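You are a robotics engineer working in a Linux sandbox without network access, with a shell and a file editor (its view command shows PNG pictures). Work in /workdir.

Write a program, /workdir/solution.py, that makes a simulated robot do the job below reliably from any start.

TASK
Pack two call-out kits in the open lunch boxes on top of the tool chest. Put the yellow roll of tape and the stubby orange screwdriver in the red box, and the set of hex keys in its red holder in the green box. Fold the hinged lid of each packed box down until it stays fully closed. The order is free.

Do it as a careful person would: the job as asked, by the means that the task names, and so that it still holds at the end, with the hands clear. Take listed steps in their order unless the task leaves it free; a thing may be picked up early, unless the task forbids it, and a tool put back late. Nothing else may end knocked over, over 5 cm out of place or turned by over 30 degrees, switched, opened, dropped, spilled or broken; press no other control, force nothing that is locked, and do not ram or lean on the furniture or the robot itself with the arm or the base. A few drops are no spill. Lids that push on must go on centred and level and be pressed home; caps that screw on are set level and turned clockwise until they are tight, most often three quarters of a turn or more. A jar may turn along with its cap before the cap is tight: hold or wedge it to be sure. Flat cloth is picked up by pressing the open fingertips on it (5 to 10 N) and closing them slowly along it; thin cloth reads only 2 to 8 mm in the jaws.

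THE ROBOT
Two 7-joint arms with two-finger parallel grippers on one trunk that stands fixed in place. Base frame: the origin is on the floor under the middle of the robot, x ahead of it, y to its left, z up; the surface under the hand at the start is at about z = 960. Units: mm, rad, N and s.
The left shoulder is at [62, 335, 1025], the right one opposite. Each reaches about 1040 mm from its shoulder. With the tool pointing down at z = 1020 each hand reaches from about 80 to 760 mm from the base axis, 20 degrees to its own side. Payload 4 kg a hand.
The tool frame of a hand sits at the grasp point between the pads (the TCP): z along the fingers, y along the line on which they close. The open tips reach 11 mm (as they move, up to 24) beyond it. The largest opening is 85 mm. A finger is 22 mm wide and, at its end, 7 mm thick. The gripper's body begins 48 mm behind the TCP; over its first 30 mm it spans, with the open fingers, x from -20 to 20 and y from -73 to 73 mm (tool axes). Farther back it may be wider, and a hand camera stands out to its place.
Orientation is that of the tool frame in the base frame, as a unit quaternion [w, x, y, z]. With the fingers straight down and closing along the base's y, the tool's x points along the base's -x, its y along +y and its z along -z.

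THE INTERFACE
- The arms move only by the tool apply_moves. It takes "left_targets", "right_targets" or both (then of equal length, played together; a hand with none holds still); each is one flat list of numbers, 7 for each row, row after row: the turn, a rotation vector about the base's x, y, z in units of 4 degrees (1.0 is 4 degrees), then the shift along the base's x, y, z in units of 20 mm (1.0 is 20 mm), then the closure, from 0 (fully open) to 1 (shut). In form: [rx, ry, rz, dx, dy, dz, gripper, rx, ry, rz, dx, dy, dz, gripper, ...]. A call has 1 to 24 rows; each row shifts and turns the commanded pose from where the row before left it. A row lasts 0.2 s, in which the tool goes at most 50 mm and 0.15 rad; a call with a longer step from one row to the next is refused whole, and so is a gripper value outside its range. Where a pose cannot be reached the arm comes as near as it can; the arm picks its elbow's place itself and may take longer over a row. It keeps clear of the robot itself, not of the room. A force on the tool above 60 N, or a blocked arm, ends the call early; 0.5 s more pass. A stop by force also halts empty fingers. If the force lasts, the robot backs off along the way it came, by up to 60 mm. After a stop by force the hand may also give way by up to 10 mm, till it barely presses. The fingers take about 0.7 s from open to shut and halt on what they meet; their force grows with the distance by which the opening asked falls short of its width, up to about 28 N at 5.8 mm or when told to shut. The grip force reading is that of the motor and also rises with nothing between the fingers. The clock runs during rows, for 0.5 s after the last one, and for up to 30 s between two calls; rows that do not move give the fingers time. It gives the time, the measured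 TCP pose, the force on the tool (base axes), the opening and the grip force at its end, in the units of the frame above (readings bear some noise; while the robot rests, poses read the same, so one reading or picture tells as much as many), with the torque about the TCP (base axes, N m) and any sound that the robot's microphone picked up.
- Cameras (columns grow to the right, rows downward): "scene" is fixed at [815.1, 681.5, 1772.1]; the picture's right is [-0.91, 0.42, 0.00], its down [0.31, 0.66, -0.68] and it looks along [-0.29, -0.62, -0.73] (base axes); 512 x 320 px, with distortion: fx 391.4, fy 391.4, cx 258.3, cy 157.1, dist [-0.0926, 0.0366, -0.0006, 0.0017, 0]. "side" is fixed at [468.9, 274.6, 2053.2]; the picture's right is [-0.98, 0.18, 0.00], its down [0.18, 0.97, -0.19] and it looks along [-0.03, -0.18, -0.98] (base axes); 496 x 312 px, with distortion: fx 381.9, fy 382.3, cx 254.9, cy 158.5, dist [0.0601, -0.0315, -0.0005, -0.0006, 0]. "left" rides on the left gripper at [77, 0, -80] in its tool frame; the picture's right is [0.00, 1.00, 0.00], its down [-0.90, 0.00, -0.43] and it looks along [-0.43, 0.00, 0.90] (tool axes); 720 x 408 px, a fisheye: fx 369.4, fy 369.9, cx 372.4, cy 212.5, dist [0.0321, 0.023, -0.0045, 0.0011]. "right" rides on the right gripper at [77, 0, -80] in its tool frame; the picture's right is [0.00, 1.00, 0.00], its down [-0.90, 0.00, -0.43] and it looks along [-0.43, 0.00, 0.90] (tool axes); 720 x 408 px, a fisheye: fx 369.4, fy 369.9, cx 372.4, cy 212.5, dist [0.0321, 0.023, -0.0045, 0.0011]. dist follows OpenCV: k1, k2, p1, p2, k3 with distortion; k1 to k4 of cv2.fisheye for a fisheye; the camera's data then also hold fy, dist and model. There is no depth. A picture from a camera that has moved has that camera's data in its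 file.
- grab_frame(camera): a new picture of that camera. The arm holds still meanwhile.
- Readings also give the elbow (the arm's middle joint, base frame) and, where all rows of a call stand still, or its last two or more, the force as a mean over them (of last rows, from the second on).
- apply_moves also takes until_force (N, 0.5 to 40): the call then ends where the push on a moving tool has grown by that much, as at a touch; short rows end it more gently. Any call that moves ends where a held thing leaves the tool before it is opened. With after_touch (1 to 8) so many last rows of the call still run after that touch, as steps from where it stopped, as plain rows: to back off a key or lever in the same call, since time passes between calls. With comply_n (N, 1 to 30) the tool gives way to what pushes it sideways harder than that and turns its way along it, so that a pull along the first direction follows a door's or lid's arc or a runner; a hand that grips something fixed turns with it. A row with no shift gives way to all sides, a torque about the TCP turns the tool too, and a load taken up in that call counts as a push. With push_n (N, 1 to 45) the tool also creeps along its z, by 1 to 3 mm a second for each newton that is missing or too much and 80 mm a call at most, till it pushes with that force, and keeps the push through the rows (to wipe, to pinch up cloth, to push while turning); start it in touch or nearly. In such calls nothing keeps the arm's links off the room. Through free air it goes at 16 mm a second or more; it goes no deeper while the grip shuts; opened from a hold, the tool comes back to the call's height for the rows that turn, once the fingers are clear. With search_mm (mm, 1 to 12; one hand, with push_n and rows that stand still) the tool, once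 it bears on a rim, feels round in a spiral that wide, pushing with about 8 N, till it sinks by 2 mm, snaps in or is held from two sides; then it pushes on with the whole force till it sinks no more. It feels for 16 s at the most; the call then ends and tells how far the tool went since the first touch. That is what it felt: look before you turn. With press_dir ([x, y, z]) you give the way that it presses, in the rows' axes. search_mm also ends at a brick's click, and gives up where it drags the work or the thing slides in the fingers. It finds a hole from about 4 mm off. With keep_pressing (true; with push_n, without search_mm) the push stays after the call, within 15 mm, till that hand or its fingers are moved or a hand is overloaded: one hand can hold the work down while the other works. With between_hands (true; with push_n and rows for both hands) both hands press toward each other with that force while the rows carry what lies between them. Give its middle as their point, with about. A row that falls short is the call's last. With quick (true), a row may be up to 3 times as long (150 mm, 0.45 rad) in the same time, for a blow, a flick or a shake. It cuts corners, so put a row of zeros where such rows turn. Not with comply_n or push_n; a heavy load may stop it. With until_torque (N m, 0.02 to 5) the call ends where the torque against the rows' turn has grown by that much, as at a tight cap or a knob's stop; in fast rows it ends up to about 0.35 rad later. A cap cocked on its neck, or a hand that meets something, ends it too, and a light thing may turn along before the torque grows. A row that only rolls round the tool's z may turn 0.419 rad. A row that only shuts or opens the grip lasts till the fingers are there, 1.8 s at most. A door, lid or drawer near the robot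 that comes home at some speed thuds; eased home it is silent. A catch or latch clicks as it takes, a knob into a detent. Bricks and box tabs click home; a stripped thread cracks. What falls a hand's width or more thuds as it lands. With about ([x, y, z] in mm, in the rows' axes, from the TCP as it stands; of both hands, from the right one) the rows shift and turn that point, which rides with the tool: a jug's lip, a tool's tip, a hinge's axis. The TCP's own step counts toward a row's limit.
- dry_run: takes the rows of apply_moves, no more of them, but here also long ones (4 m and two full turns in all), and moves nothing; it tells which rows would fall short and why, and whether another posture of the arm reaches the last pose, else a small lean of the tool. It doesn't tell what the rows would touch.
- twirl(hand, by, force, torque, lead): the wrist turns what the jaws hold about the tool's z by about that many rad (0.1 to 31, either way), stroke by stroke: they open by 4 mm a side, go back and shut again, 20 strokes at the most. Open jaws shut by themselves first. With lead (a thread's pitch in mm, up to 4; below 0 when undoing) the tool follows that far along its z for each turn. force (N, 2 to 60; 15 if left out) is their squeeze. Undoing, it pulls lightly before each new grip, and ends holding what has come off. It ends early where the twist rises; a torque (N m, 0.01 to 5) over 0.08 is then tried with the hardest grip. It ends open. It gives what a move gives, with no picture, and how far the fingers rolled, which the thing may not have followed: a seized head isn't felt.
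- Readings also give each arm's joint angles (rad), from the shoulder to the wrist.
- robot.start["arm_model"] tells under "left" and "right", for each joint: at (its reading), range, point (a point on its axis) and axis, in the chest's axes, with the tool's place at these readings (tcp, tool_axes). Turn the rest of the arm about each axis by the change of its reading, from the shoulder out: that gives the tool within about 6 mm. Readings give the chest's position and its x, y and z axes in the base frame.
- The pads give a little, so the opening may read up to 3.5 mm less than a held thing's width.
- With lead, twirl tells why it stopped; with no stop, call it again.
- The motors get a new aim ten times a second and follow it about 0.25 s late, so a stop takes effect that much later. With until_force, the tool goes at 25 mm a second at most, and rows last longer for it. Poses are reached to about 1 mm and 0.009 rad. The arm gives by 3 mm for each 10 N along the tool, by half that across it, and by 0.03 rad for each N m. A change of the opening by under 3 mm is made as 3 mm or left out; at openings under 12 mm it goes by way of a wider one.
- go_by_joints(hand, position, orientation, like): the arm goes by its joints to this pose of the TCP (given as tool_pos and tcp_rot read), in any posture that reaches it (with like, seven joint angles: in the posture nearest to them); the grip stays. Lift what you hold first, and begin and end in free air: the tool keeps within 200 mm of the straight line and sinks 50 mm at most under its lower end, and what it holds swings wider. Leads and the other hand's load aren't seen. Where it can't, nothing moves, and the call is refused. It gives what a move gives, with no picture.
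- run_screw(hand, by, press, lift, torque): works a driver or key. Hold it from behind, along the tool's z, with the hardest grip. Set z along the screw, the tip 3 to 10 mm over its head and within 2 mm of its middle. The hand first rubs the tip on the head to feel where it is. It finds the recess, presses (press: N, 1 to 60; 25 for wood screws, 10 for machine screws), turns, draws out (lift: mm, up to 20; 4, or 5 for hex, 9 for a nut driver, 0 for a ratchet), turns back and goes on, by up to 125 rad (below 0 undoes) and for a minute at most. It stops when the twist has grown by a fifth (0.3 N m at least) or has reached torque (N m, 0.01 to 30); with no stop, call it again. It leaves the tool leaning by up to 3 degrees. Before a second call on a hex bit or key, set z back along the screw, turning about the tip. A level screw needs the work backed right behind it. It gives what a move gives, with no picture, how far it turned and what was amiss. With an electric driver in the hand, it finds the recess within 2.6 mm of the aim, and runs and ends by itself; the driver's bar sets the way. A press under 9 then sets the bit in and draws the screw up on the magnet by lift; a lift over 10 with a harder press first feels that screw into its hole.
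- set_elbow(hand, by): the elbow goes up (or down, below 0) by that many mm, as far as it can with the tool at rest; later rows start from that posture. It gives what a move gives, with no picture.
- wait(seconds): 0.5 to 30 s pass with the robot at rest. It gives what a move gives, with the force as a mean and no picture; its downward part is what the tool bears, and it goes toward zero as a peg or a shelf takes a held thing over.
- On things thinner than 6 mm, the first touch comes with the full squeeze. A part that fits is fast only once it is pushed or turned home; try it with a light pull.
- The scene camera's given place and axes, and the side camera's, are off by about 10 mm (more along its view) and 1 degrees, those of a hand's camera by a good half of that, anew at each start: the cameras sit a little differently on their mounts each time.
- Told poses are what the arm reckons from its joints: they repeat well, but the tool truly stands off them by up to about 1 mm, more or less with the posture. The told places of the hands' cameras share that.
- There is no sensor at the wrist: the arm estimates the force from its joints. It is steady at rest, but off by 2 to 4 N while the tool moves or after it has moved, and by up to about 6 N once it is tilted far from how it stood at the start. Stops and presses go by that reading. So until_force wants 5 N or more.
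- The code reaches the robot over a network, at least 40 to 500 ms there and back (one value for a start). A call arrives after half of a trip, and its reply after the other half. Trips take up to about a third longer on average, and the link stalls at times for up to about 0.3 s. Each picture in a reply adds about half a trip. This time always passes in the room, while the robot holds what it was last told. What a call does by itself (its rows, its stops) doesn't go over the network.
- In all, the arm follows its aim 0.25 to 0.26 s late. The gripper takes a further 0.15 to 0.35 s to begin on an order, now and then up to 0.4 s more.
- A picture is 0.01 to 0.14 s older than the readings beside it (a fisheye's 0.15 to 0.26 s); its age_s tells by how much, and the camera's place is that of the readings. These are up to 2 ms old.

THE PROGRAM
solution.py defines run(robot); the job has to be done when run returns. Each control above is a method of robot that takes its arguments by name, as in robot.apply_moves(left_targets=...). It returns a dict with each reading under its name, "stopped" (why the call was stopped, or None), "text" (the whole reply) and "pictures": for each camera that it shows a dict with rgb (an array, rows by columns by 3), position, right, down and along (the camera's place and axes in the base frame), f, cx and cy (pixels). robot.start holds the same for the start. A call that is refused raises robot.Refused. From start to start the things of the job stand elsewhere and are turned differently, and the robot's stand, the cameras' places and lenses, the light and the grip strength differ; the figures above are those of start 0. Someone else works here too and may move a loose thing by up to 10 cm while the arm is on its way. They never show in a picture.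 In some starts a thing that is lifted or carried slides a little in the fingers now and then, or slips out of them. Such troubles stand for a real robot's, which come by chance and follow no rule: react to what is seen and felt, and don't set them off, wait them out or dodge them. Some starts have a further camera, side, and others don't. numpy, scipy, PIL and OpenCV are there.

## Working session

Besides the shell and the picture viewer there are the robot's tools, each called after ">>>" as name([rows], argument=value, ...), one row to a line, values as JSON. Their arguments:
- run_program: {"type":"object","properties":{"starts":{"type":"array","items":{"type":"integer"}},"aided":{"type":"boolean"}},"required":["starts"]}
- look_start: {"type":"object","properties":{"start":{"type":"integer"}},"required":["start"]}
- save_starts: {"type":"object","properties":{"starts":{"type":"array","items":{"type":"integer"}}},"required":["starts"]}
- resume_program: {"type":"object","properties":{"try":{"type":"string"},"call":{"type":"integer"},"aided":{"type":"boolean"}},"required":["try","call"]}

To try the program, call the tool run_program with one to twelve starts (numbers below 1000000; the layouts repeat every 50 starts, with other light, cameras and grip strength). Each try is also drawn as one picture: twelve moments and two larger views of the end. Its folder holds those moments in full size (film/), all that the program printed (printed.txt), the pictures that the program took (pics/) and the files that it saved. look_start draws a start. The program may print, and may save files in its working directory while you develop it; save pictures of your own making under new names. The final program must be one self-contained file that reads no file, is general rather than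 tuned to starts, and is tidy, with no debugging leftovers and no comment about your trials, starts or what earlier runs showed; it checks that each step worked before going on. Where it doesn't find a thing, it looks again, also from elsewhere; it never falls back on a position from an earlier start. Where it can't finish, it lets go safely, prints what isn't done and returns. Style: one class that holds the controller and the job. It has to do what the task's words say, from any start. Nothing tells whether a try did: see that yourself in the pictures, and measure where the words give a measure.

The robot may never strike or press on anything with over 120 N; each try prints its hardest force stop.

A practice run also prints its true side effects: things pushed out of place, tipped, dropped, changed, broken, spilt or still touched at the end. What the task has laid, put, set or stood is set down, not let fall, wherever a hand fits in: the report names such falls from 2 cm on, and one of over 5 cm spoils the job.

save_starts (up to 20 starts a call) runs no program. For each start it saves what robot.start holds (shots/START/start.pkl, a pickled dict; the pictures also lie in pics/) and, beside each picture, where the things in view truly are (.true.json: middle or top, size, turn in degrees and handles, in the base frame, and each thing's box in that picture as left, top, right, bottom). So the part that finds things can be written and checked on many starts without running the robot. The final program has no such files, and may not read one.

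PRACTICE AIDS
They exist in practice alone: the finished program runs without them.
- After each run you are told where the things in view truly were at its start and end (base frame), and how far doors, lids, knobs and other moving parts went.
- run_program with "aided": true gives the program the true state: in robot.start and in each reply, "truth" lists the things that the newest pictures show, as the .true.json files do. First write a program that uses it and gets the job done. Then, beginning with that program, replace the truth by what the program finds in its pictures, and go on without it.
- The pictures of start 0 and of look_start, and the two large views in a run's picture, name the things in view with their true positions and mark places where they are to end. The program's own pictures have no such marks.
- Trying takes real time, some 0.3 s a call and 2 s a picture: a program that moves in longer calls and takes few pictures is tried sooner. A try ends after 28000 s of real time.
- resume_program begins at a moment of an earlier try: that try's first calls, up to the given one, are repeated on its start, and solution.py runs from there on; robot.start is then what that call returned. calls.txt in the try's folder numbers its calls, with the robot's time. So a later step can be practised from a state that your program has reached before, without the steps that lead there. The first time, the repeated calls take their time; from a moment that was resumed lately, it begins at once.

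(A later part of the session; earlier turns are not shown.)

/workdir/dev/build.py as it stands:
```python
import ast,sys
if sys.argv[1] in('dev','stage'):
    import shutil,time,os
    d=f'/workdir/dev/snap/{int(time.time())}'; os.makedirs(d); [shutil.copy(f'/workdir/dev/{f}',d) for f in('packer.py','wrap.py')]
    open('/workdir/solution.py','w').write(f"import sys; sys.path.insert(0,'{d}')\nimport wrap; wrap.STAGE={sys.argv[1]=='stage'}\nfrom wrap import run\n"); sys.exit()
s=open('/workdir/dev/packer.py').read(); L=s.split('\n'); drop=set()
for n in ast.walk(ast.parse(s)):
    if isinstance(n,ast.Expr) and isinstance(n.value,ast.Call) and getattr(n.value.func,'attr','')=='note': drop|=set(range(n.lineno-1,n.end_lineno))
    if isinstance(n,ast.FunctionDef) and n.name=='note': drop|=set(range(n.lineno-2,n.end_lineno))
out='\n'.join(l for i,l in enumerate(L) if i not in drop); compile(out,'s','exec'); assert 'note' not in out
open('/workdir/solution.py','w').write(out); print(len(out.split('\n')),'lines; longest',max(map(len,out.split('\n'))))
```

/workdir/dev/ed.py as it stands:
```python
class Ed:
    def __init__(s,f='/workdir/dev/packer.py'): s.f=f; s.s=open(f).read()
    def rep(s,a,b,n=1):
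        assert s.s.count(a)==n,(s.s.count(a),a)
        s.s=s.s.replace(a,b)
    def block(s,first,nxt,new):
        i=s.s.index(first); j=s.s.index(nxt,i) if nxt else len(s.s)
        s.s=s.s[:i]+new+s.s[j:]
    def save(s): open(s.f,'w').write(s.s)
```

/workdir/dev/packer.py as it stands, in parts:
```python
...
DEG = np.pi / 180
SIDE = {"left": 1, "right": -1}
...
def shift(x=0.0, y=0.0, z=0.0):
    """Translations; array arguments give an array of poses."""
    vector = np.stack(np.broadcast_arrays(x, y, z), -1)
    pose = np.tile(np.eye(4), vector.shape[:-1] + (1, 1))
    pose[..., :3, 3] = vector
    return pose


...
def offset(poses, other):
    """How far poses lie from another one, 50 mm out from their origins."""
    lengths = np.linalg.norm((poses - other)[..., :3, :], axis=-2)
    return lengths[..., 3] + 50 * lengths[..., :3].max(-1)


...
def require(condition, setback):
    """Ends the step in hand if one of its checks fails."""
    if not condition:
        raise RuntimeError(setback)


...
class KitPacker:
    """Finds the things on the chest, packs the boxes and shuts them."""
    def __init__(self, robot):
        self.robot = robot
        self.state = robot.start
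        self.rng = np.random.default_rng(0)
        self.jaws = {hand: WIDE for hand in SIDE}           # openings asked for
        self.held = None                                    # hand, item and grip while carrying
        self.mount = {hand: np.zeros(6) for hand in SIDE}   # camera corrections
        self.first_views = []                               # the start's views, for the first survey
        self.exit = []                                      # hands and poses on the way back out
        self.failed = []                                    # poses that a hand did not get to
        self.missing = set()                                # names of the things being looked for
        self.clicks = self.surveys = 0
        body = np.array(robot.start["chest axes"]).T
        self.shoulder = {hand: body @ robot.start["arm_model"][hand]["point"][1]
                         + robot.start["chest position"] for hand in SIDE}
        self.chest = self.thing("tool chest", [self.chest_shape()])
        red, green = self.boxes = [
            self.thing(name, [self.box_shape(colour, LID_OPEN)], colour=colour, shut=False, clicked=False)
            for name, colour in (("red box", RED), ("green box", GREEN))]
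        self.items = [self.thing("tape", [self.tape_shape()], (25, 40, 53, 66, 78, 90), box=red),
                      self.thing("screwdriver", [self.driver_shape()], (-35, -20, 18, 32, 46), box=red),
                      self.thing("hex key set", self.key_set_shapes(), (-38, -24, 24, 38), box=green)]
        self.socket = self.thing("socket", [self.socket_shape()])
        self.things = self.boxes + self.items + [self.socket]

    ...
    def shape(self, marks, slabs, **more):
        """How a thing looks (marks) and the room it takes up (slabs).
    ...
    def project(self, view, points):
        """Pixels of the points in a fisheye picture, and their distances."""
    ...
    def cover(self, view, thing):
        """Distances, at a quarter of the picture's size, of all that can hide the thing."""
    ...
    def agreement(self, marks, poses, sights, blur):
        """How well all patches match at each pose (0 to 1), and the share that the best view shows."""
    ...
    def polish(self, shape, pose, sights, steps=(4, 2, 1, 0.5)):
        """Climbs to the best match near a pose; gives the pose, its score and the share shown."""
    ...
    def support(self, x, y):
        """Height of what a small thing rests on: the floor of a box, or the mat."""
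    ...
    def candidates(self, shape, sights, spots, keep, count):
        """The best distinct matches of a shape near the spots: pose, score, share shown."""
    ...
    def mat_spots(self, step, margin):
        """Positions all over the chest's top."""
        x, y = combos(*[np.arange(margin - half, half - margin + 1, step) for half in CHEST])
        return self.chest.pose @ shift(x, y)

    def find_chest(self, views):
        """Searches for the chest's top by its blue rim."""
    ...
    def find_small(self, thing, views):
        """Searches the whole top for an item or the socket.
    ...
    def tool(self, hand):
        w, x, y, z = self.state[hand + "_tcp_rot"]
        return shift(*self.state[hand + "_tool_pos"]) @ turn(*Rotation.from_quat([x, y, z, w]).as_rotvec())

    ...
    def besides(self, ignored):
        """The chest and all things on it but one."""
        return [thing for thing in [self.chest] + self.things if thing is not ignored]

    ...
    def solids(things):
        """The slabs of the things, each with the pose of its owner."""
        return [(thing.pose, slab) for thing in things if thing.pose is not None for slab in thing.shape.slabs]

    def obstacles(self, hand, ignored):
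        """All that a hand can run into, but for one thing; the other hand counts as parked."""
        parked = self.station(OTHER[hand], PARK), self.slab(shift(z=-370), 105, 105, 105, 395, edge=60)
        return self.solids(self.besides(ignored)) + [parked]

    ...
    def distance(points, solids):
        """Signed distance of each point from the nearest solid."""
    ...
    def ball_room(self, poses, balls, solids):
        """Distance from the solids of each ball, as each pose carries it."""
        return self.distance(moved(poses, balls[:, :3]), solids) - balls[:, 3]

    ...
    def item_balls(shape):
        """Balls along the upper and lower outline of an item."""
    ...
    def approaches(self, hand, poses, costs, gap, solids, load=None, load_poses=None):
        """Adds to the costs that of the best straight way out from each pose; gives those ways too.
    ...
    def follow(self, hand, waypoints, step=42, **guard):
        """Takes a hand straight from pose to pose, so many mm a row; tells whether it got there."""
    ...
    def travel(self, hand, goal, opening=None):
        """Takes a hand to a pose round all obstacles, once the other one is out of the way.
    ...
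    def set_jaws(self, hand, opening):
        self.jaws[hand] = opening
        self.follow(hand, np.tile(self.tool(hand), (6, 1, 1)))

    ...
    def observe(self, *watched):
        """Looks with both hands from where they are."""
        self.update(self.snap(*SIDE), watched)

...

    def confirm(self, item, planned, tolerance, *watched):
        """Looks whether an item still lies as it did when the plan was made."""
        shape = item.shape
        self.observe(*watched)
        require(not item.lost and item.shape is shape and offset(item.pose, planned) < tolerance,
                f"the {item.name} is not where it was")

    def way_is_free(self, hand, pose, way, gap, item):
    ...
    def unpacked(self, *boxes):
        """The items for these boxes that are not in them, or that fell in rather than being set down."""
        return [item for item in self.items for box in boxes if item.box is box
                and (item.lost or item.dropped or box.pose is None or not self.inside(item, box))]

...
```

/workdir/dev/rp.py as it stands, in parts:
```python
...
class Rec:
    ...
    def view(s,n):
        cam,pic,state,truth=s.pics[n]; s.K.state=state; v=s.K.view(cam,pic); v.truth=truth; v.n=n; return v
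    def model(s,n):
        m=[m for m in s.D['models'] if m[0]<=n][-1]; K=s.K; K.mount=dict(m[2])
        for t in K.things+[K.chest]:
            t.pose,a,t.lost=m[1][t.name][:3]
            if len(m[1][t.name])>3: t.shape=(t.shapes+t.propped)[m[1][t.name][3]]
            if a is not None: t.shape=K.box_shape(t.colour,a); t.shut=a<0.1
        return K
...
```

```bash
cd /workdir/dev; cat > low.py <<'E'
from rp import *
ims=[]
for run,k,i in (('026_start423',31,1),('024_start302',100,1),('030_start552',149,1),('030_start558',168,1),('025_start378',73,0),('026_start457',124,2)):
    R=Rec(run); K=R.model(min(m[0] for m in R.D['models'] if m[0]>=k)); v=R.view(k); t=K.items[i]; s=[(v,K.cover(v,t))]
    pose=K.polish(t.shape,t.pose,s,(2,1))[0]; m=t.shape.marks; kind=4*m[:,6]+m[:,7]
    print(run,[(int(q//4),int(q%4),round(float(K.agreement(m[kind==q],pose[None],s,'fine')[0][0]),2)) for q in np.unique(kind)])
    c=K.project(v,pose[:3,3]+(0,0,15))[0]; im=cv2.getRectSubPix(np.ascontiguousarray(v.picture['rgb'][:,:,::-1]),(340,300),tuple(map(float,c))); ims.append(im)
cv2.imwrite('/tmp/a.png',np.vstack([np.hstack(ims[:3]),np.hstack(ims[3:])]))
E
OMP_NUM_THREADS=1 python3 low.py
```

```text
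026_start423 [(1, 1, 0.88), (1, 2, 0.42), (6, 0, 0.98), (6, 1, 0.35), (7, 1, 0.57)]
024_start302 [(1, 1, 0.22), (1, 2, 0.42), (6, 0, 1.0), (6, 1, 0.97), (7, 1, 0.76)]
030_start552 [(1, 1, 0.22), (1, 2, 0.58), (6, 0, 0.95), (6, 1, 0.97), (7, 1, 0.67)]
030_start558 [(1, 1, 0.22), (1, 2, 0.49), (6, 0, 1.02), (6, 1, 0.75), (7, 1, 0.98)]
025_start378 [(2, 0, 1.01), (2, 1, 0.31)]
026_start457 [(0, 1, 0.64), (2, 1, 0.6), (4, 1, 0.15)]
```

View /tmp/a.png

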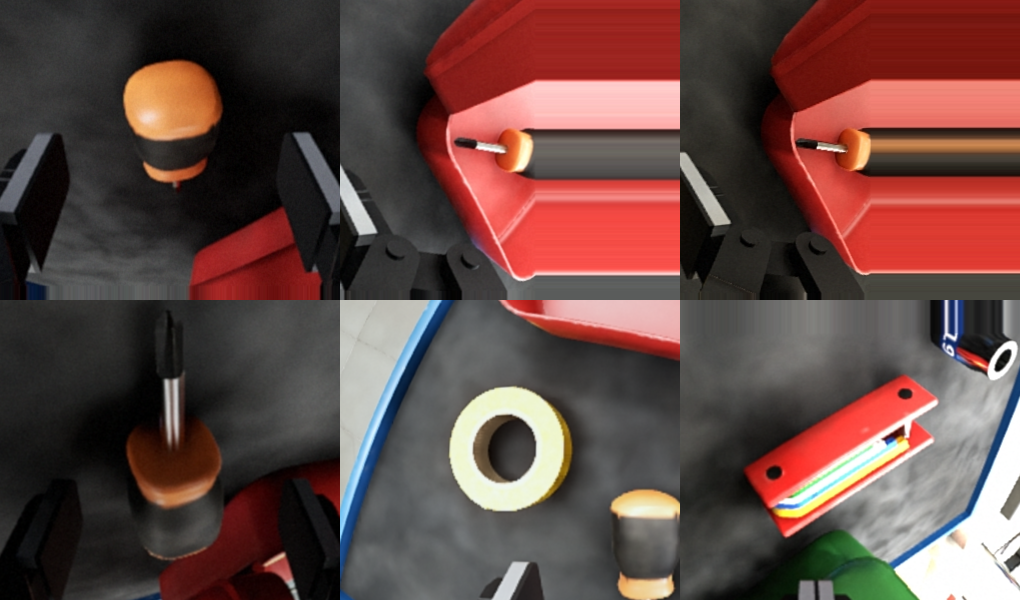

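```bash
cd /workdir/dev; sed -n 1224,1230p packer.py; sed -n 1326,1440p packer.py; grep -n "def plan_pressing" -A12 packer.py
```

```text
    def creep(self, hand, waypoints, setback, step=4, force=8):
        """Takes a hand slowly along a way on which it should not meet anything."""
        if not self.follow(hand, waypoints, step, until_force=force):
            self.failed.append(waypoints[-1])
            raise RuntimeError(setback)

        """Takes an item, looking at it again on the way down, and lifts it."""
        grasp = plan.grasp
        hand, item, planned, shape = grasp.hand, grasp.item, grasp.item.pose, grasp.item.shape
        self.note("picking", item.name, hand, plan.half, grasp.cost, plan.place.cost,
                  np.degrees(grasp.kind[0]), np.degrees(np.arcsin(grasp.reach[2, 1])), grasp.kind[1], grasp.opening, grasp.way)
        self.travel(hand, shift(*grasp.way) @ planned @ grasp.reach, grasp.opening)
        self.exit = [(hand, self.tool(hand))]
        for share in (0.45, 0):
            self.confirm(item, planned, 10, item)
            goal = item.pose @ grasp.reach
            require(self.way_is_free(hand, goal, grasp.way, grasp.opening, item)
                    and not self.pinches(goal, shape.width, grasp.opening, self.obstacles(hand, item)),
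                    f"something is in the way round the {item.name}")
            self.creep(hand, [shift(*share * grasp.way) @ goal],
                       f"the fingers met something near the {item.name}")
        self.confirm(item, planned, 10)
        self.set_jaws(hand, 0)
        self.note("gripped", item.name, self.gap(hand))
        gripped = any(abs(self.gap(hand) - way.width) < 7 for way in item.shapes)
        if not gripped:
            self.failed.append(self.tool(hand))
            self.set_jaws(hand, grasp.opening)
        require(gripped, f"the fingers did not close on the {item.name}")
        self.held = SimpleNamespace(hand=hand, item=item, grip=grasp.grip, half=plan.half, tries=0)
        item.shape = shape.flat
        self.exit = [(hand, shift(*grasp.way) @ self.tool(hand))]
        self.withdraw()

    def put(self):
        """Sets the held item down by touch, in its box or else on the mat, and looks at it there."""
        hand, item, grip, half = self.held.hand, self.held.item, self.held.grip, self.held.half
        box, planned = item.box, item.box.pose
        place = self.best_place(hand, item, grip, self.spots(hand, item, half))
        if box.lost and self.held.tries or place.cost >= BARRED or self.held.tries > 2:
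            half, place = None, self.best_place(hand, item, grip, self.spots(hand, item, None))
        require(place.cost < BARRED, f"there is no room to set the {item.name} down")
        self.held.tries += 1
        self.note("putting", item.name, half, place.cost, place.way)
        self.travel(hand, shift(*place.way) @ place.pose @ grip)
        self.observe()
        goal = place.pose @ grip
        if half is not None:
            require(not box.lost and offset(box.pose, planned) < 8, f"the {box.name} is not where it was")
            goal = box.pose @ np.linalg.inv(planned) @ goal
        require(self.way_is_free(hand, goal, place.way, self.gap(hand), item),
                f"something is where the {item.name} was to go")
        self.exit = [(hand, shift(*place.way) @ goal)]
        if self.follow(hand, [shift(*10 * place.way / place.way[2]) @ goal], 4, until_force=8):
            self.follow(hand, [shift(z=-6) @ goal], 1.5, until_force=7)
        height = self.tool(hand)[2, 3] - goal[2, 3]
        self.note("touched", height)
        if height > 7 + 7 * self.held.tries:      # it may have slid down in the fingers
            self.failed.append(goal)
            raise RuntimeError(f"the {item.name} met something on its way down")
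        self.held, item.pose, item.dropped = None, goal @ np.linalg.inv(grip), False
        self.set_jaws(hand, item.shape.width + 10)
        self.withdraw()
        self.observe(item)

    def push(self, plan):
        """Slides an item out into the open with the shut fingers."""
        hand, item, planned = plan.hand, plan.item, plan.item.pose
        self.note("pushing", item.name, hand, plan.cost, plan.way, np.degrees(self.to_coords(hand, plan.start)[3:]))
        self.travel(hand, plan.hover, 0)
        self.exit = [(hand, plan.hover)]
        self.confirm(item, planned, 5)
        self.creep(hand, [plan.start], f"the fingers met something beside the {item.name}")
        self.exit.insert(0, (hand, plan.start))
        self.creep(hand, [plan.end], f"the {item.name} did not slide", force=12)
        item.pose = shift(*plan.way) @ planned
        self.exit = [(hand, pose) for pose in plan.exit]
        self.withdraw()
        self.observe(item)

    def reach_lid(self, plan):
        """Brings the shut fingers near a lid; gives how its box has shifted since the plan was made."""
        box, planned = plan.box, plan.box.pose
        self.travel(plan.hand, plan.hover, 0)
        angle, unpacked = box.shape.angle, len(self.unpacked(box))
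        self.observe()
        require(not box.lost and offset(box.pose, planned) < 8 and abs(box.shape.angle - angle) < 5 * DEG
                and len(self.unpacked(box)) == unpacked, f"the {box.name} is not as it was")
        self.exit = [(plan.hand, plan.hover)]
        return box.pose @ np.linalg.inv(planned)

    def fold(self, plan):
        """Pushes a lid along its arc; if its catch is not heard, looks where the lid has ended up."""
        hand, box = plan.hand, plan.box
        self.note("folding", box.name, hand, plan.cost, np.degrees(self.to_coords(hand, plan.clear)[3:]))
        correction, clicks = self.reach_lid(plan), self.clicks
        self.creep(hand, [correction @ plan.clear], f"the fingers met something behind the {box.name}", 5, 10)
        self.creep(hand, correction @ plan.arc, f"the lid of the {box.name} did not give way", 42, 15)
        self.exit = [(hand, correction @ pose) for pose in plan.exit]
        self.withdraw()
        box.clicked = self.clicks > clicks
        box.shape, box.lost = self.box_shape(box.colour, 0), not box.clicked
        self.observe()

    def press(self, plan):
        """Presses a lid home; it is shut if its catch has clicked or it stays at a shut lid's height."""
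        hand, box = plan.hand, plan.box
        self.note("pressing", box.name, hand, plan.cost)
        goal, clicks = self.reach_lid(plan) @ plan.pose, self.clicks
        if self.follow(hand, [shift(z=15) @ goal], 5, until_force=10):
            self.follow(hand, [shift(z=-14) @ goal], 1.5, until_force=10 if box.clicked else 25)
        height = self.tool(hand)[2, 3] - goal[2, 3]
        self.withdraw()
        box.clicked = box.clicked or self.clicks > clicks
        self.note("pressed", height, box.clicked, box.shape.angle / DEG)
        box.shut = bool(-10 < height < (4 if box.clicked else -3))
        require(box.shut, f"the lid of the {box.name} did not go home")

    def unpacked(self, *boxes):
        """The items for these boxes that are not in them, or that fell in rather than being set down."""
        return [item for item in self.items for box in boxes if item.box is box
1082:    def plan_pressing(self, hand, box):
1083-        """A pose in which the shut fingers rest on the front of a closed lid."""
1084-        outward, sideways, roll = np.radians(combos(range(0, 51, 10), (0, -20, 20), range(-90, 91, 45)))
1085-        spot = (box.pose @ (0, -42, HINGE[1] + LID_HEIGHT, 1))[:3]
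1086-        poses = self.fingers_on(hand, spot, outward, sideways, roll)
1087-        costs = outward ** 2 + sideways ** 2 + 0.1 * np.abs(roll) + offset(self.tool(hand), poses[0]) / 500
1088-        cost, ways = self.approaches(hand, shift(z=15) @ poses, costs, 0, self.obstacles(hand, None))
1089-        best = cost.argmin()
1090-        return SimpleNamespace(cost=cost[best], hand=hand, box=box, pose=poses[best],
1091-                               hover=shift(*ways[best]) @ shift(z=15) @ poses[best])
1092-
1093-    def options(self):
1094-        """What could be done next, as pairs of an action and its plan, the most welcome first."""
```

```bash
cd /workdir/dev; python3 - <<'E'
from ed import Ed
e=Ed()
e.rep("# poses that a hand did not get to","# poses at which a step has failed")
e.rep('''    def creep(self, hand, waypoints, setback, step=4, force=8):
        """Takes a hand slowly along a way on which it should not meet anything."""
        if not self.follow(hand, waypoints, step, until_force=force):
            self.failed.append(waypoints[-1])
            raise RuntimeError(setback)
''','''    def require_at(self, goal, condition, setback):
        """Ends the step if a check fails on the way to a pose; later plans then prefer another pose."""
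        if not condition:
            self.failed.append(goal)
        require(condition, setback)

    def creep(self, hand, waypoints, setback, step=4, force=8):
        """Takes a hand slowly along a way on which it should not meet anything."""
        self.require_at(waypoints[-1], self.follow(hand, waypoints, step, until_force=force), setback)
''')
e.rep('''    def confirm(self, item, planned, tolerance, *watched):
        """Looks whether an item still lies as it did when the plan was made."""
        shape = item.shape
        self.observe(*watched)
        require(not item.lost and item.shape is shape and offset(item.pose, planned) < tolerance,
                f"the {item.name} is not where it was")
''','''    def confirm(self, goal, item, planned, tolerance, *watched):
        """Looks, on the way to a goal, whether an item still lies as it did when the plan was made."""
        shape = item.shape
        self.observe(*watched)
        self.require_at(goal, not item.lost and item.shape is shape and offset(item.pose, planned) < tolerance,
                        f"the {item.name} is not where it was")
''')
e.rep('''        self.travel(hand, shift(*grasp.way) @ planned @ grasp.reach, grasp.opening)
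''','''        goal = planned @ grasp.reach
        self.travel(hand, shift(*grasp.way) @ goal, grasp.opening)
''')
e.rep("self.confirm(item, planned, 10, item)","self.confirm(goal, item, planned, 10, item)")
e.rep("self.confirm(item, planned, 10)","self.confirm(goal, item, planned, 10)")
e.rep("self.confirm(item, planned, 5)","self.confirm(plan.start, item, planned, 5)")
e.rep('''            self.failed.append(self.tool(hand))
            self.set_jaws(hand, grasp.opening)
        require(gripped,''','''            self.set_jaws(hand, grasp.opening)
        self.require_at(goal, gripped,''')
e.rep('''        if height > 7 + 7 * self.held.tries:      # it may have slid down in the fingers
            self.failed.append(goal)
            raise RuntimeError(f"the {item.name} met something on its way down")
''','''        allowed = 7 + 7 * self.held.tries       # it may have slid down in the fingers
        self.require_at(goal, height <= allowed, f"the {item.name} met something on its way down")
''')
e.rep('''        require(not box.lost and offset(box.pose, planned) < 8 and abs(box.shape.angle - angle) < 5 * DEG
                and len(self.unpacked(box)) == unpacked, f"the {box.name} is not as it was")
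''','''        in_place = not box.lost and offset(box.pose, planned) < 8 and abs(box.shape.angle - angle) < 5 * DEG
        self.require_at(plan.clear, in_place and len(self.unpacked(box)) == unpacked,
                        f"the {box.name} is not as it was")
''')
e.rep('''        cost, ways = self.approaches(hand, shift(z=15) @ poses, costs, 0, self.obstacles(hand, None))
        best = cost.argmin()
        return SimpleNamespace(cost=cost[best], hand=hand, box=box, pose=poses[best],
                               hover=shift(*ways[best]) @ shift(z=15) @ poses[best])
''','''        clear = shift(z=15) @ poses
        cost, ways = self.approaches(hand, clear, costs, 0, self.obstacles(hand, None))
        best = cost.argmin()
        return SimpleNamespace(cost=cost[best], hand=hand, box=box, pose=poses[best], clear=clear[best],
                               hover=shift(*ways[best]) @ clear[best])
''')
e.save()
E
cat > srch.py <<'E'
"""survey search + 'thing absent' false positives with the current colour maps"""
from rp import *
import os
from multiprocessing import Pool
def one(run):
    R=Rec(run); K=R.model(R.D['models'][0][0]); notes=[]; K.note=lambda *a:notes.append(a); st=R.D['start']
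    K.state=st; first=[K.view(h,st['pictures'][h]) for h in SIDE]; V=[R.view(k) for k in sorted(R.pics)[:6]]; out=[]
    c0=K.chest.pose; K.find_chest(first+V); out.append(('chest',offset(K.chest.pose,c0),1,run))
    for t in K.items:
        p0=t.pose; t.lost=True; notes.clear(); K.find_small(t,first+V); out.append((t.name,-1 if t.lost else np.linalg.norm(t.pose[:2,3]-p0[:2,3]),notes[-1][2],run))
        # second-best place, with the true one barred
        sights=[(v,K.cover(v,t)) for v in first+V]; sp=K.mat_spots(8,12); sp[:,2,3]=K.support(sp[:,0,3],sp[:,1,3]); sp=sp[np.linalg.norm(sp[:,:2,3]-p0[:2,3],axis=1)>110]
        c=[m for m in K.candidates(t.shapes[0],sights,sp,150,4) if np.linalg.norm(m[0][:2,3]-p0[:2,3])>70 and m[2]>0.5]
        out.append((t.name+' elsewhere',0,c[0][1] if c else 0,run))
    return out
if __name__=='__main__':
    runs=[os.path.basename(d) for p in('024','025','029','030') for d in sorted(glob.glob(f'/workdir/runs/{p}*'))]
    with Pool(2) as p: res=sum(p.map(one,runs,1),[])
    for k in dict.fromkeys(x[0] for x in res):
        r=np.array([x[1:3] for x in res if x[0]==k],float); print(k,len(r),'lost',(r[:,0]<0).sum(),'max shift',r[:,0].max().round(1),'score',np.percentile(r[:,1],[0,50,100]).round(2).tolist())
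E
OMP_NUM_THREADS=1 timeout 570 python3 srch.py
```

```text
chest 42 lost 0 max shift 2.0 score [1.0, 1.0, 1.0]
tape 42 lost 0 max shift 1.8 score [0.82, 0.97, 1.0]
tape elsewhere 42 lost 0 max shift 0.0 score [0.28, 0.36, 0.5]
screwdriver 42 lost 0 max shift 0.9 score [0.85, 0.91, 0.96]
screwdriver elsewhere 42 lost 0 max shift 0.0 score [0.35, 0.44, 0.55]
hex key set 42 lost 0 max shift 2.6 score [0.68, 0.86, 0.94]
hex key set elsewhere 42 lost 0 max shift 0.0 score [0.0, 0.21, 0.58]
```

```bash
cd /workdir/dev; cat > srch2.py <<'E'
from rp import *
import os,packer_v7
from multiprocessing import Pool
def one(run):
    R=Rec(run); K=R.model(R.D['models'][0][0]); st=R.D['start']; t=K.items[2]; p0=t.pose; out=[]
    for view in (packer_v7.KitPacker.view,KitPacker.view):
        K.view=lambda h,p:view(K,h,p); K.state=st
        V=[K.view(h,st['pictures'][h]) for h in SIDE]+[R.view(k) for k in sorted(R.pics)[:6]]
        sights=[(v,K.cover(v,t)) for v in V]; sp=K.mat_spots(8,12); sp[:,2,3]=K.support(sp[:,0,3],sp[:,1,3]); solids=K.solids(K.besides(t))
        sp=sp[(np.linalg.norm(sp[:,:2,3]-p0[:2,3],axis=1)>110)&(K.distance(sp[:,:3,3]+(0,0,22),solids)>8)]
        c=[m for m in K.candidates(t.shapes[0],sights,sp,150,8) if np.linalg.norm(m[0][:2,3]-p0[:2,3])>70 and m[2]>0.5 and K.ball_room(m[0],K.item_balls(t.shape),solids).min()>-7]
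        out.append(c[0][1] if c else 0)
    return out
if __name__=='__main__':
    runs=[os.path.basename(d) for p in('024','025','029','030') for d in sorted(glob.glob(f'/workdir/runs/{p}*'))]
    with Pool(2) as p: r=np.array(p.map(one,runs,1))
    print('best false match in free space, before / after:',np.sort(r,0)[-4:].T.round(2).tolist())
E
OMP_NUM_THREADS=1 timeout 570 python3 srch2.py; python3 build.py stage
```

```text
best false match in free space, before / after: [[0.13, 0.16, 0.3, 0.36], [0.0, 0.15, 0.3, 0.36]]
```

```bash
cd /workdir/dev; python3 build.py dev; cp packer.py packer_v8.py
```

```text
(no output)
```

>>> run_program(starts=[378,555,423,457,509,35,607,633], aided=true)

```text
start 378: the program ran to its end; ended at 341 s after 183 calls; force stops 0; side effects: none; picture: runs/031_start378/film.png
truly, at the start (base frame, mm): insulating tape middle [586.0, 196.0, 969.0], turned -82.0 degrees; lunch box middle [758.0, 192.0, 981.0], turned -164.0 degrees; stubby screwdriver middle [560.0, 101.0, 976.0], turned -151.0 degrees; lunch box lid middle [788.0, 84.0, 1070.0], turned to 105.0 degrees (shut 0.0, open 105.0); hex key set middle [507.0, -28.0, 974.0], turned -29.0 degrees; lunch box middle [629.0, -246.0, 981.0], turned -117.0 degrees; second lunch box lid middle [728.0, -297.0, 1070.0], turned to 105.0 degrees (shut 0.0, open 105.0); top tool chest drawer middle [561.0, -50.0, 872.0], slid to 0.0 (shut 0.0, open 375.0)
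truly, at the end (base frame, mm): insulating tape middle [801.0, 194.0, 973.0], turned -140.0 degrees; lunch box middle [758.0, 192.0, 981.0], turned -164.0 degrees; stubby screwdriver middle [710.0, 188.0, 980.0], turned 150.0 degrees; lunch box lid middle [757.0, 195.0, 1027.0], turned to -0.0 degrees (shut 0.0, open 105.0); hex key set middle [630.0, -247.0, 978.0], turned 63.0 degrees; lunch box middle [629.0, -246.0, 981.0], turned -117.0 degrees; second lunch box lid middle [626.0, -245.0, 1027.0], turned to -0.0 degrees (shut 0.0, open 105.0)
truly, parts that move: lunch box lid turns from 0 (shut) to 105 (open) degrees: 105 at the start, -0 to 105 on the way, -0 at the end; second lunch box lid turns from 0 (shut) to 105 (open) degrees: 105 at the start, -0 to 105 on the way, -0 at the end; top tool chest drawer slides from 0 (shut) to 375 (open) mm: 0 at the start, 0 to 0 on the way, 0 at the end; top left relay cabinet drawer slides from 0 (shut) to 125 (open) mm: 0 at the start, 0 to 0 on the way, 0 at the end; second left relay cabinet drawer slides from 0 (shut) to 125 (open) mm: 0 at the start, 0 to 0 on the way, 0 at the end; third left relay cabinet drawer slides from 0 (shut) to 125 (open) mm: 0 at the start, 0 to 0 on the way, 0 at the end; top second relay cabinet drawer slides from 0 (shut) to 125 (open) mm: 0 at the start, 0 to 0 on the way, 0 at the end; second second relay cabinet drawer slides from 0 (shut) to 125 (open) mm: 0 at the start, 0 to 0 on the way, 0 at the end
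Setback: the screwdriver is not where it was.
Both kits are packed and shut.
shut [True, True] t 340.7

start 555: the program ran to its end; ended at 273 s after 146 calls; force stops 0; side effects: none; picture: runs/031_start555/film.png
truly, at the start (base frame, mm): insulating tape middle [426.0, 221.0, 969.0], turned -168.0 degrees; lunch box middle [649.0, 192.0, 981.0], turned 73.0 degrees; stubby screwdriver middle [632.0, -66.0, 976.0], turned 6.0 degrees; lunch box lid middle [542.0, 225.0, 1070.0], turned to 105.0 degrees (shut 0.0, open 105.0); hex key set middle [494.0, 9.0, 974.0], turned -142.0 degrees; lunch box middle [651.0, -224.0, 981.0], turned -32.0 degrees; second lunch box lid middle [711.0, -130.0, 1070.0], turned to 105.0 degrees (shut 0.0, open 105.0); top tool chest drawer middle [511.0, 0.0, 872.0], slid to 0.0 (shut 0.0, open 375.0)
truly, at the end (base frame, mm): insulating tape middle [672.0, 233.0, 973.0], turned -140.0 degrees; lunch box middle [649.0, 192.0, 981.0], turned 73.0 degrees; stubby screwdriver middle [642.0, 145.0, 980.0], turned -63.0 degrees; lunch box lid middle [652.0, 191.0, 1027.0], turned to -0.0 degrees (shut 0.0, open 105.0); hex key set middle [641.0, -218.0, 978.0], turned 162.0 degrees; lunch box middle [651.0, -224.0, 981.0], turned -32.0 degrees; second lunch box lid middle [650.0, -226.0, 1027.0], turned to -0.0 degrees (shut 0.0, open 105.0)
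truly, parts that move: lunch box lid turns from 0 (shut) to 105 (open) degrees: 105 at the start, -0 to 105 on the way, -0 at the end; second lunch box lid turns from 0 (shut) to 105 (open) degrees: 105 at the start, -0 to 105 on the way, -0 at the end; top tool chest drawer slides from 0 (shut) to 375 (open) mm: 0 at the start, 0 to 0 on the way, 0 at the end; top left relay cabinet drawer slides from 0 (shut) to 125 (open) mm: 0 at the start, 0 to 0 on the way, 0 at the end; second left relay cabinet drawer slides from 0 (shut) to 125 (open) mm: 0 at the start, 0 to 0 on the way, 0 at the end; top second relay cabinet drawer slides from 0 (shut) to 125 (open) mm: 0 at the start, 0 to 0 on the way, 0 at the end; third left relay cabinet drawer slides from 0 (shut) to 125 (open) mm: 0 at the start, 0 to 0 on the way, 0 at the end; bottom left relay cabinet drawer slides from 0 (shut) to 125 (open) mm: 0 at the start, 0 to 0 on the way, 0 at the end
Both kits are packed and shut.
shut [True, True] t 273.3

start 423: the program ran to its end; ended at 286 s after 151 calls; force stops 0; side effects: none; picture: runs/031_start423/film.png
truly, at the start (base frame, mm): insulating tape middle [644.0, -88.0, 969.0], turned -123.0 degrees; lunch box middle [523.0, 147.0, 981.0], turned -174.0 degrees; stubby screwdriver middle [503.0, -20.0, 976.0], turned 41.0 degrees; lunch box lid middle [535.0, 36.0, 1070.0], turned to 105.0 degrees (shut 0.0, open 105.0); hex key set middle [418.0, -182.0, 974.0], turned 77.0 degrees; lunch box middle [674.0, -284.0, 981.0], turned -17.0 degrees; second lunch box lid middle [707.0, -177.0, 1070.0], turned to 105.0 degrees (shut 0.0, open 105.0); top tool chest drawer middle [511.0, -50.0, 872.0], slid to 0.0 (shut 0.0, open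 375.0)
truly, at the end (base frame, mm): insulating tape middle [568.0, 143.0, 973.0], turned -131.0 degrees; lunch box middle [523.0, 147.0, 981.0], turned -174.0 degrees; stubby screwdriver middle [478.0, 120.0, 980.0], turned -142.0 degrees; lunch box lid middle [522.0, 150.0, 1027.0], turned to -0.0 degrees (shut 0.0, open 105.0); hex key set middle [662.0, -276.0, 978.0], turned -2.0 degrees; lunch box middle [674.0, -284.0, 981.0], turned -17.0 degrees; second lunch box lid middle [673.0, -287.0, 1027.0], turned to -0.0 degrees (shut 0.0, open 105.0)
truly, parts that move: lunch box lid turns from 0 (shut) to 105 (open) degrees: 105 at the start, -0 to 105 on the way, -0 at the end; second lunch box lid turns from 0 (shut) to 105 (open) degrees: 105 at the start, -0 to 105 on the way, -0 at the end; top tool chest drawer slides from 0 (shut) to 375 (open) mm: 0 at the start, 0 to 0 on the way, 0 at the end; shredder lid turns from 0 (shut) to 92 (open) degrees: -0 at the start, -0 to -0 on the way, -0 at the end; third left relay cabinet drawer slides from 0 (shut) to 125 (open) mm: 0 at the start, 0 to 0 on the way, 0 at the end; top left relay cabinet drawer slides from 0 (shut) to 125 (open) mm: 0 at the start, 0 to 0 on the way, 0 at the end; top second relay cabinet drawer slides from 0 (shut) to 125 (open) mm: 0 at the start, 0 to 0 on the way, 0 at the end; bottom left relay cabinet drawer slides from 0 (shut) to 125 (open) mm: 0 at the start, 0 to 0 on the way, 0 at the end
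Both kits are packed and shut.
shut [True, True] t 285.9

start 457: the program ran to its end; ended at 578 s after 275 calls; force stops 0; side effects: none; picture: runs/031_start457/film.png
truly, at the start (base frame, mm): insulating tape middle [480.0, 84.0, 969.0], turned -47.0 degrees; lunch box middle [564.0, 235.0, 981.0], turned 176.0 degrees; stubby screwdriver middle [572.0, -20.0, 976.0], turned -9.0 degrees; lunch box lid middle [555.0, 123.0, 1070.0], turned to 105.0 degrees (shut 0.0, open 105.0); hex key set middle [698.0, -85.0, 974.0], turned 4.0 degrees; lunch box middle [612.0, -253.0, 981.0], turned 12.0 degrees; second lunch box lid middle [589.0, -144.0, 1070.0], turned to 105.0 degrees (shut 0.0, open 105.0)
truly, at the end (base frame, mm): insulating tape middle [606.0, 221.0, 973.0], turned -144.0 degrees; lunch box middle [564.0, 235.0, 981.0], turned 176.0 degrees; stubby screwdriver middle [517.0, 226.0, 977.0], turned -134.0 degrees; lunch box lid middle [564.0, 238.0, 1027.0], turned to -0.0 degrees (shut 0.0, open 105.0); hex key set middle [618.0, -253.0, 978.0], turned 11.0 degrees; lunch box middle [612.0, -253.0, 981.0], turned 12.0 degrees; second lunch box lid middle [613.0, -256.0, 1027.0], turned to -0.0 degrees (shut 0.0, open 105.0)
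truly, parts that move: lunch box lid turns from 0 (shut) to 105 (open) degrees: 105 at the start, -0 to 105 on the way, -0 at the end; second lunch box lid turns from 0 (shut) to 105 (open) degrees: 105 at the start, -0 to 105 on the way, -0 at the end; top tool chest drawer slides from 0 (shut) to 375 (open) mm: 0 at the start, 0 to 0 on the way, 0 at the end; second tool chest drawer slides from 0 (shut) to 375 (open) mm: 0 at the start, 0 to 0 on the way, 0 at the end; third tool chest drawer slides from 0 (shut) to 375 (open) mm: 0 at the start, 0 to 0 on the way, 0 at the end; fourth tool chest drawer slides from 0 (shut) to 375 (open) mm: 0 at the start, 0 to 0 on the way, 0 at the end; shredder lid turns from 0 (shut) to 92 (open) degrees: -0 at the start, -0 to -0 on the way, -0 at the end; top left relay cabinet drawer slides from 0 (shut) to 125 (open) mm: 0 at the start, 0 to 0 on the way, 0 at the end
Setback: the screwdriver slipped out of the fingers.
Setback: the screwdriver is not where it was.
Both kits are packed and shut.
shut [True, True] t 577.7

start 509: the program ran to its end; ended at 308 s after 156 calls; force stops 0; side effects: none; picture: runs/031_start509/film.png
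truly, at the start (base frame, mm): insulating tape middle [526.0, 184.0, 969.0], turned 66.0 degrees; lunch box middle [774.0, 216.0, 981.0], turned -6.0 degrees; stubby screwdriver middle [765.0, -7.0, 976.0], turned 159.0 degrees; lunch box lid middle [786.0, 327.0, 1070.0], turned to 105.0 degrees (shut 0.0, open 105.0); hex key set middle [504.0, -124.0, 974.0], turned 113.0 degrees; lunch box middle [736.0, -196.0, 981.0], turned 121.0 degrees; second lunch box lid middle [640.0, -254.0, 1070.0], turned to 105.0 degrees (shut 0.0, open 105.0)
truly, at the end (base frame, mm): insulating tape middle [817.0, 199.0, 973.0], turned 31.0 degrees; lunch box middle [774.0, 216.0, 981.0], turned -6.0 degrees; stubby screwdriver middle [727.0, 210.0, 980.0], turned -143.0 degrees; lunch box lid middle [774.0, 213.0, 1027.0], turned to -0.0 degrees (shut 0.0, open 105.0); hex key set middle [731.0, -171.0, 978.0], turned 136.0 degrees; lunch box middle [736.0, -196.0, 981.0], turned 121.0 degrees; second lunch box lid middle [738.0, -195.0, 1027.0], turned to -0.0 degrees (shut 0.0, open 105.0)
truly, parts that move: lunch box lid turns from 0 (shut) to 105 (open) degrees: 105 at the start, -0 to 105 on the way, -0 at the end; second lunch box lid turns from 0 (shut) to 105 (open) degrees: 105 at the start, -0 to 105 on the way, -0 at the end; top tool chest drawer slides from 0 (shut) to 375 (open) mm: 0 at the start, 0 to 0 on the way, 0 at the end; second tool chest drawer slides from 0 (shut) to 375 (open) mm: 0 at the start, 0 to 0 on the way, 0 at the end; top left relay cabinet drawer slides from 0 (shut) to 125 (open) mm: 0 at the start, 0 to 0 on the way, 0 at the end; second left relay cabinet drawer slides from 0 (shut) to 125 (open) mm: 0 at the start, 0 to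 0 on the way, 0 at the end; top second relay cabinet drawer slides from 0 (shut) to 125 (open) mm: 0 at the start, 0 to 0 on the way, 0 at the end; label printer lid turns from 0 (shut) to 92 (open) degrees: -0 at the start, -0 to -0 on the way, -0 at the end
Setback: the tape is not where it was.
Both kits are packed and shut.
shut [True, True] t 307.9

start 35: the program ran to its end; ended at 423 s after 225 calls; force stops 0; side effects: none; picture: runs/031_start35/film.png
truly, at the start (base frame, mm): insulating tape middle [441.0, 240.0, 969.0], turned 169.0 degrees; lunch box middle [691.0, 246.0, 981.0], turned 175.0 degrees; stubby screwdriver middle [520.0, -76.0, 976.0], turned -143.0 degrees; lunch box lid middle [682.0, 135.0, 1070.0], turned to 105.0 degrees (shut 0.0, open 105.0); hex key set middle [554.0, -196.0, 974.0], turned 166.0 degrees; lunch box middle [722.0, -47.0, 981.0], turned 13.0 degrees; second lunch box lid middle [698.0, 62.0, 1070.0], turned to 105.0 degrees (shut 0.0, open 105.0); top tool chest drawer middle [511.0, 0.0, 872.0], slid to 0.0 (shut 0.0, open 375.0)
truly, at the end (base frame, mm): insulating tape middle [732.0, 233.0, 973.0], turned 89.0 degrees; lunch box middle [691.0, 246.0, 981.0], turned 175.0 degrees; stubby screwdriver middle [645.0, 240.0, 980.0], turned -138.0 degrees; lunch box lid middle [691.0, 249.0, 1027.0], turned to -0.0 degrees (shut 0.0, open 105.0); hex key set middle [709.0, -50.0, 978.0], turned -167.0 degrees; lunch box middle [722.0, -47.0, 981.0], turned 13.0 degrees; second lunch box lid middle [723.0, -50.0, 1027.0], turned to -0.0 degrees (shut 0.0, open 105.0)
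truly, parts that move: lunch box lid turns from 0 (shut) to 105 (open) degrees: 105 at the start, -0 to 105 on the way, -0 at the end; second lunch box lid turns from 0 (shut) to 105 (open) degrees: 105 at the start, -0 to 105 on the way, -0 at the end; top tool chest drawer slides from 0 (shut) to 375 (open) mm: 0 at the start, 0 to 0 on the way, 0 at the end; second tool chest drawer slides from 0 (shut) to 375 (open) mm: 0 at the start, 0 to 0 on the way, 0 at the end; top left relay cabinet drawer slides from 0 (shut) to 125 (open) mm: 0 at the start, 0 to 0 on the way, 0 at the end; second left relay cabinet drawer slides from 0 (shut) to 125 (open) mm: 0 at the start, 0 to 0 on the way, 0 at the end; top second relay cabinet drawer slides from 0 (shut) to 125 (open) mm: 0 at the start, 0 to 0 on the way, 0 at the end; shredder lid turns from 0 (shut) to 92 (open) degrees: -0 at the start, -0 to -0 on the way, -0 at the end
Both kits are packed and shut.
shut [True, True] t 422.6

start 607: the program ran to its end; ended at 412 s after 190 calls; force stops 0; side effects: none; picture: runs/031_start607/film.png
truly, at the start (base frame, mm): insulating tape middle [480.0, 84.0, 969.0], turned -47.0 degrees; lunch box middle [564.0, 235.0, 981.0], turned 176.0 degrees; stubby screwdriver middle [572.0, -20.0, 976.0], turned -9.0 degrees; lunch box lid middle [555.0, 123.0, 1070.0], turned to 105.0 degrees (shut 0.0, open 105.0); hex key set middle [698.0, -85.0, 974.0], turned 4.0 degrees; lunch box middle [612.0, -253.0, 981.0], turned 12.0 degrees; second lunch box lid middle [589.0, -144.0, 1070.0], turned to 105.0 degrees (shut 0.0, open 105.0)
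truly, at the end (base frame, mm): insulating tape middle [518.0, 227.0, 973.0], turned 54.0 degrees; lunch box middle [564.0, 235.0, 981.0], turned 176.0 degrees; stubby screwdriver middle [610.0, 241.0, 980.0], turned 42.0 degrees; lunch box lid middle [564.0, 238.0, 1027.0], turned to -0.0 degrees (shut 0.0, open 105.0); hex key set middle [613.0, -253.0, 978.0], turned 11.0 degrees; lunch box middle [612.0, -253.0, 981.0], turned 12.0 degrees; second lunch box lid middle [613.0, -256.0, 1027.0], turned to -0.0 degrees (shut 0.0, open 105.0)
truly, parts that move: lunch box lid turns from 0 (shut) to 105 (open) degrees: 105 at the start, -0 to 105 on the way, -0 at the end; second lunch box lid turns from 0 (shut) to 105 (open) degrees: 105 at the start, -0 to 105 on the way, -0 at the end; top tool chest drawer slides from 0 (shut) to 375 (open) mm: 0 at the start, 0 to 0 on the way, 0 at the end; top left relay cabinet drawer slides from 0 (shut) to 125 (open) mm: 0 at the start, 0 to 0 on the way, 0 at the end; second left relay cabinet drawer slides from 0 (shut) to 125 (open) mm: 0 at the start, 0 to 0 on the way, 0 at the end; label printer lid turns from 0 (shut) to 92 (open) degrees: -0 at the start, -0 to -0 on the way, -0 at the end; top second relay cabinet drawer slides from 0 (shut) to 125 (open) mm: 0 at the start, 0 to 0 on the way, 0 at the end; third left relay cabinet drawer slides from 0 (shut) to 125 (open) mm: 0 at the start, 0 to 0 on the way, 0 at the end
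Setback: something is in the way round the hex key set.
Both kits are packed and shut.
shut [True, True] t 412.3

start 633: the program ran to its end; ended at 258 s after 144 calls; force stops 0; side effects: none; picture: runs/031_start633/film.png
truly, at the start (base frame, mm): insulating tape middle [421.0, 13.0, 969.0], turned 96.0 degrees; lunch box middle [619.0, 223.0, 981.0], turned 27.0 degrees; stubby screwdriver middle [522.0, 15.0, 976.0], turned -107.0 degrees; lunch box lid middle [568.0, 323.0, 1070.0], turned to 105.0 degrees (shut 0.0, open 105.0); hex key set middle [428.0, -95.0, 974.0], turned 20.0 degrees; lunch box middle [609.0, -194.0, 981.0], turned -114.0 degrees; second lunch box lid middle [711.0, -239.0, 1070.0], turned to 105.0 degrees (shut 0.0, open 105.0); top tool chest drawer middle [461.0, 0.0, 872.0], slid to 0.0 (shut 0.0, open 375.0)
truly, at the end (base frame, mm): insulating tape middle [664.0, 234.0, 973.0], turned 84.0 degrees; lunch box middle [619.0, 223.0, 981.0], turned 27.0 degrees; stubby screwdriver middle [572.0, 212.0, 980.0], turned 162.0 degrees; lunch box lid middle [620.0, 220.0, 1027.0], turned to -0.0 degrees (shut 0.0, open 105.0); hex key set middle [609.0, -193.0, 978.0], turned 66.0 degrees; lunch box middle [609.0, -194.0, 981.0], turned -114.0 degrees; second lunch box lid middle [606.0, -193.0, 1027.0], turned to -0.0 degrees (shut 0.0, open 105.0)
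truly, parts that move: lunch box lid turns from 0 (shut) to 105 (open) degrees: 105 at the start, -0 to 105 on the way, -0 at the end; second lunch box lid turns from 0 (shut) to 105 (open) degrees: 105 at the start, -0 to 105 on the way, -0 at the end; top tool chest drawer slides from 0 (shut) to 375 (open) mm: 0 at the start, 0 to 0 on the way, 0 at the end; top left relay cabinet drawer slides from 0 (shut) to 125 (open) mm: 0 at the start, 0 to 0 on the way, 0 at the end; top second relay cabinet drawer slides from 0 (shut) to 125 (open) mm: 0 at the start, 0 to 0 on the way, 0 at the end; label printer lid turns from 0 (shut) to 92 (open) degrees: -0 at the start, -0 to -0 on the way, -0 at the end; top third relay cabinet drawer slides from 0 (shut) to 125 (open) mm: 0 at the start, 0 to 0 on the way, 0 at the end; second left relay cabinet drawer slides from 0 (shut) to 125 (open) mm: 0 at the start, 0 to 0 on the way, 0 at the end
Both kits are packed and shut.
shut [True, True] t 257.5
```

```bash
cd /workdir/dev; for r in 457 607; do echo == $r; grep -e "ing " -e SETBACK -e "search" -e "load at.*gap 0" ../runs/031_start$r/log.txt | grep -v -e track -e "!!" | cut -c1-125 | awk '$1>21'; done; grep -B9 SETBACK ../runs/031_start607/log.txt | grep -e "track hex" -e " err " | cut -c1-170
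```

```text
== 457
 37    83s  putting screwdriver -1 0.60 [ 0.  0. 70.]
 38    85s    load at [ 637.3   81.8 1189.3] gap 0.00
 39    87s SETBACK RuntimeError('the screwdriver slipped out of the fingers')
 63   129s    search screwdriver 0.73 1.00 [453.   12.8 960. ] h33/0.58 slant 18
 63   129s  picking screwdriver left 1 2.46 0.55 10.00 0.00 -25.00 54 [ 0.  0. 70.]
 69   148s SETBACK RuntimeError('the screwdriver is not where it was')
 93   190s    search screwdriver 0.72 1.00 [443.4  13.9 960. ] h33/0.58 slant 0
 93   190s  picking screwdriver left 1 4.55 0.94 -10.00 0.00 -25.00 54 [12.  -1.6 68.9]
110   224s  putting screwdriver 1 0.94 [ 0.  0. 70.]
123   247s  picking tape left 0 4.53 1.65 -30.00 0.00 0.00 80 [-15.7  -9.1  67.6]
130   266s    search hex key set 0.78 0.96 [443.5 360.1 960. ] h28/0.7 slant 0
134   271s    search hex key set 0.35 0.33 [545.1 191.5 963. ] h28/0.45 slant 0
138   276s    search hex key set 0.34 0.53 [604.1 186.5 963. ] h28/0.45 slant 0
140   282s  putting tape 0 1.65 [ 0.  0. 70.]
146   300s    search hex key set 0 0 None h28/0.45 slant 0
154   315s    search hex key set 0 0 None h28/0.45 slant 0
175   360s    search hex key set 0.67 1.00 [697.1 -86.1 960. ] h28/0.45 slant 0
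175   360s  folding red box left 0.88 [11.  21.8 41.8]
188   389s  pressing red box left 0.90
195   406s  pushing hex key set left 8.77 [107.7 -52.9   0. ] [  40.2  -19.5 -105.7]
207   441s    search hex key set 0.76 0.87 [ 750.1 -100.8  960. ] h36/0.7 slant 0
228   487s    search red box 0.84 1.49
228   487s    search hex key set 0.79 1.00 [ 764.  -139.3  960. ] h28/0.45 slant 0
228   487s  picking hex key set right 0 3.97 0.24 20.00 0.00 16.00 68 [ 0.  0. 70.]
243   514s  putting hex key set 0 0.24 [ 0.  0. 70.]
255   533s  folding green box right 0.93 [  8.4 -24.  -46.6]
267   558s  pressing green box right 0.75
== 607
 36    84s  putting screwdriver -1 0.60 [ 0.  0. 70.]
 49   108s  picking tape left 0 4.81 0.91 -20.00 0.00 0.00 85.00 [ 12.1 -20.7  65.8]
 65   141s  putting tape 0 0.91 [ 0.  0. 70.]
 78   168s  folding red box left 0.88 [11.2 27.2 40.7]
 91   198s  pressing red box left 0.90
 98   217s  pushing hex key set left 8.96 [106.9 -54.5   0. ] [  40.2  -19.6 -105.6]
110   253s    search socket 0.62 1.00 [ 853.3 -252.   960. ] h0/0.53 slant 0
131   302s    search socket 0.92 1.00 [779.7 -41.9 960. ] h0/0.53 slant 0
131   302s  picking hex key set right 0 4.04 0.24 20.00 0.00 16.00 68 [ 0.  0. 70.]
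140   318s SETBACK RuntimeError('something is in the way round the hex key set')
144   322s  picking hex key set right 0 5.85 0.21 28.00 -9.00 32.00 68 [ 0.  0. 70.]
158   343s  putting hex key set 0 0.21 [ 0.  0. 70.]
170   363s  folding green box right 0.87 [ 11.6 -20.2 -55.4]
182   391s  pressing green box right 0.74
136   312s    track hex key set 0.95 1.00 [ 763.8 -137.9  960. ] True 1.00
136   312s    err red b[-1.3 -0.7 -0.1] green[ 0.6  0.6 -0.2] tape[-1.1 -1.3  0. ] screw[-1.4  0.  -1.1] hex k[ 0.8  1.1 -0. ] socke[-0.3  1.1  0. ]
140   318s    track hex key set 0.98 0.72 [ 756.6 -144.   960. ] True 0.83
140   318s    err red b[-1.3 -0.7 -0.1] green[ 0.6  0.6 -0.2] tape[-1.1 -1.3  0. ] screw[-1.4  0.  -1.1] hex k[-6.4 -5.   0.5] socke[-0.3  1.1  0. ]
```

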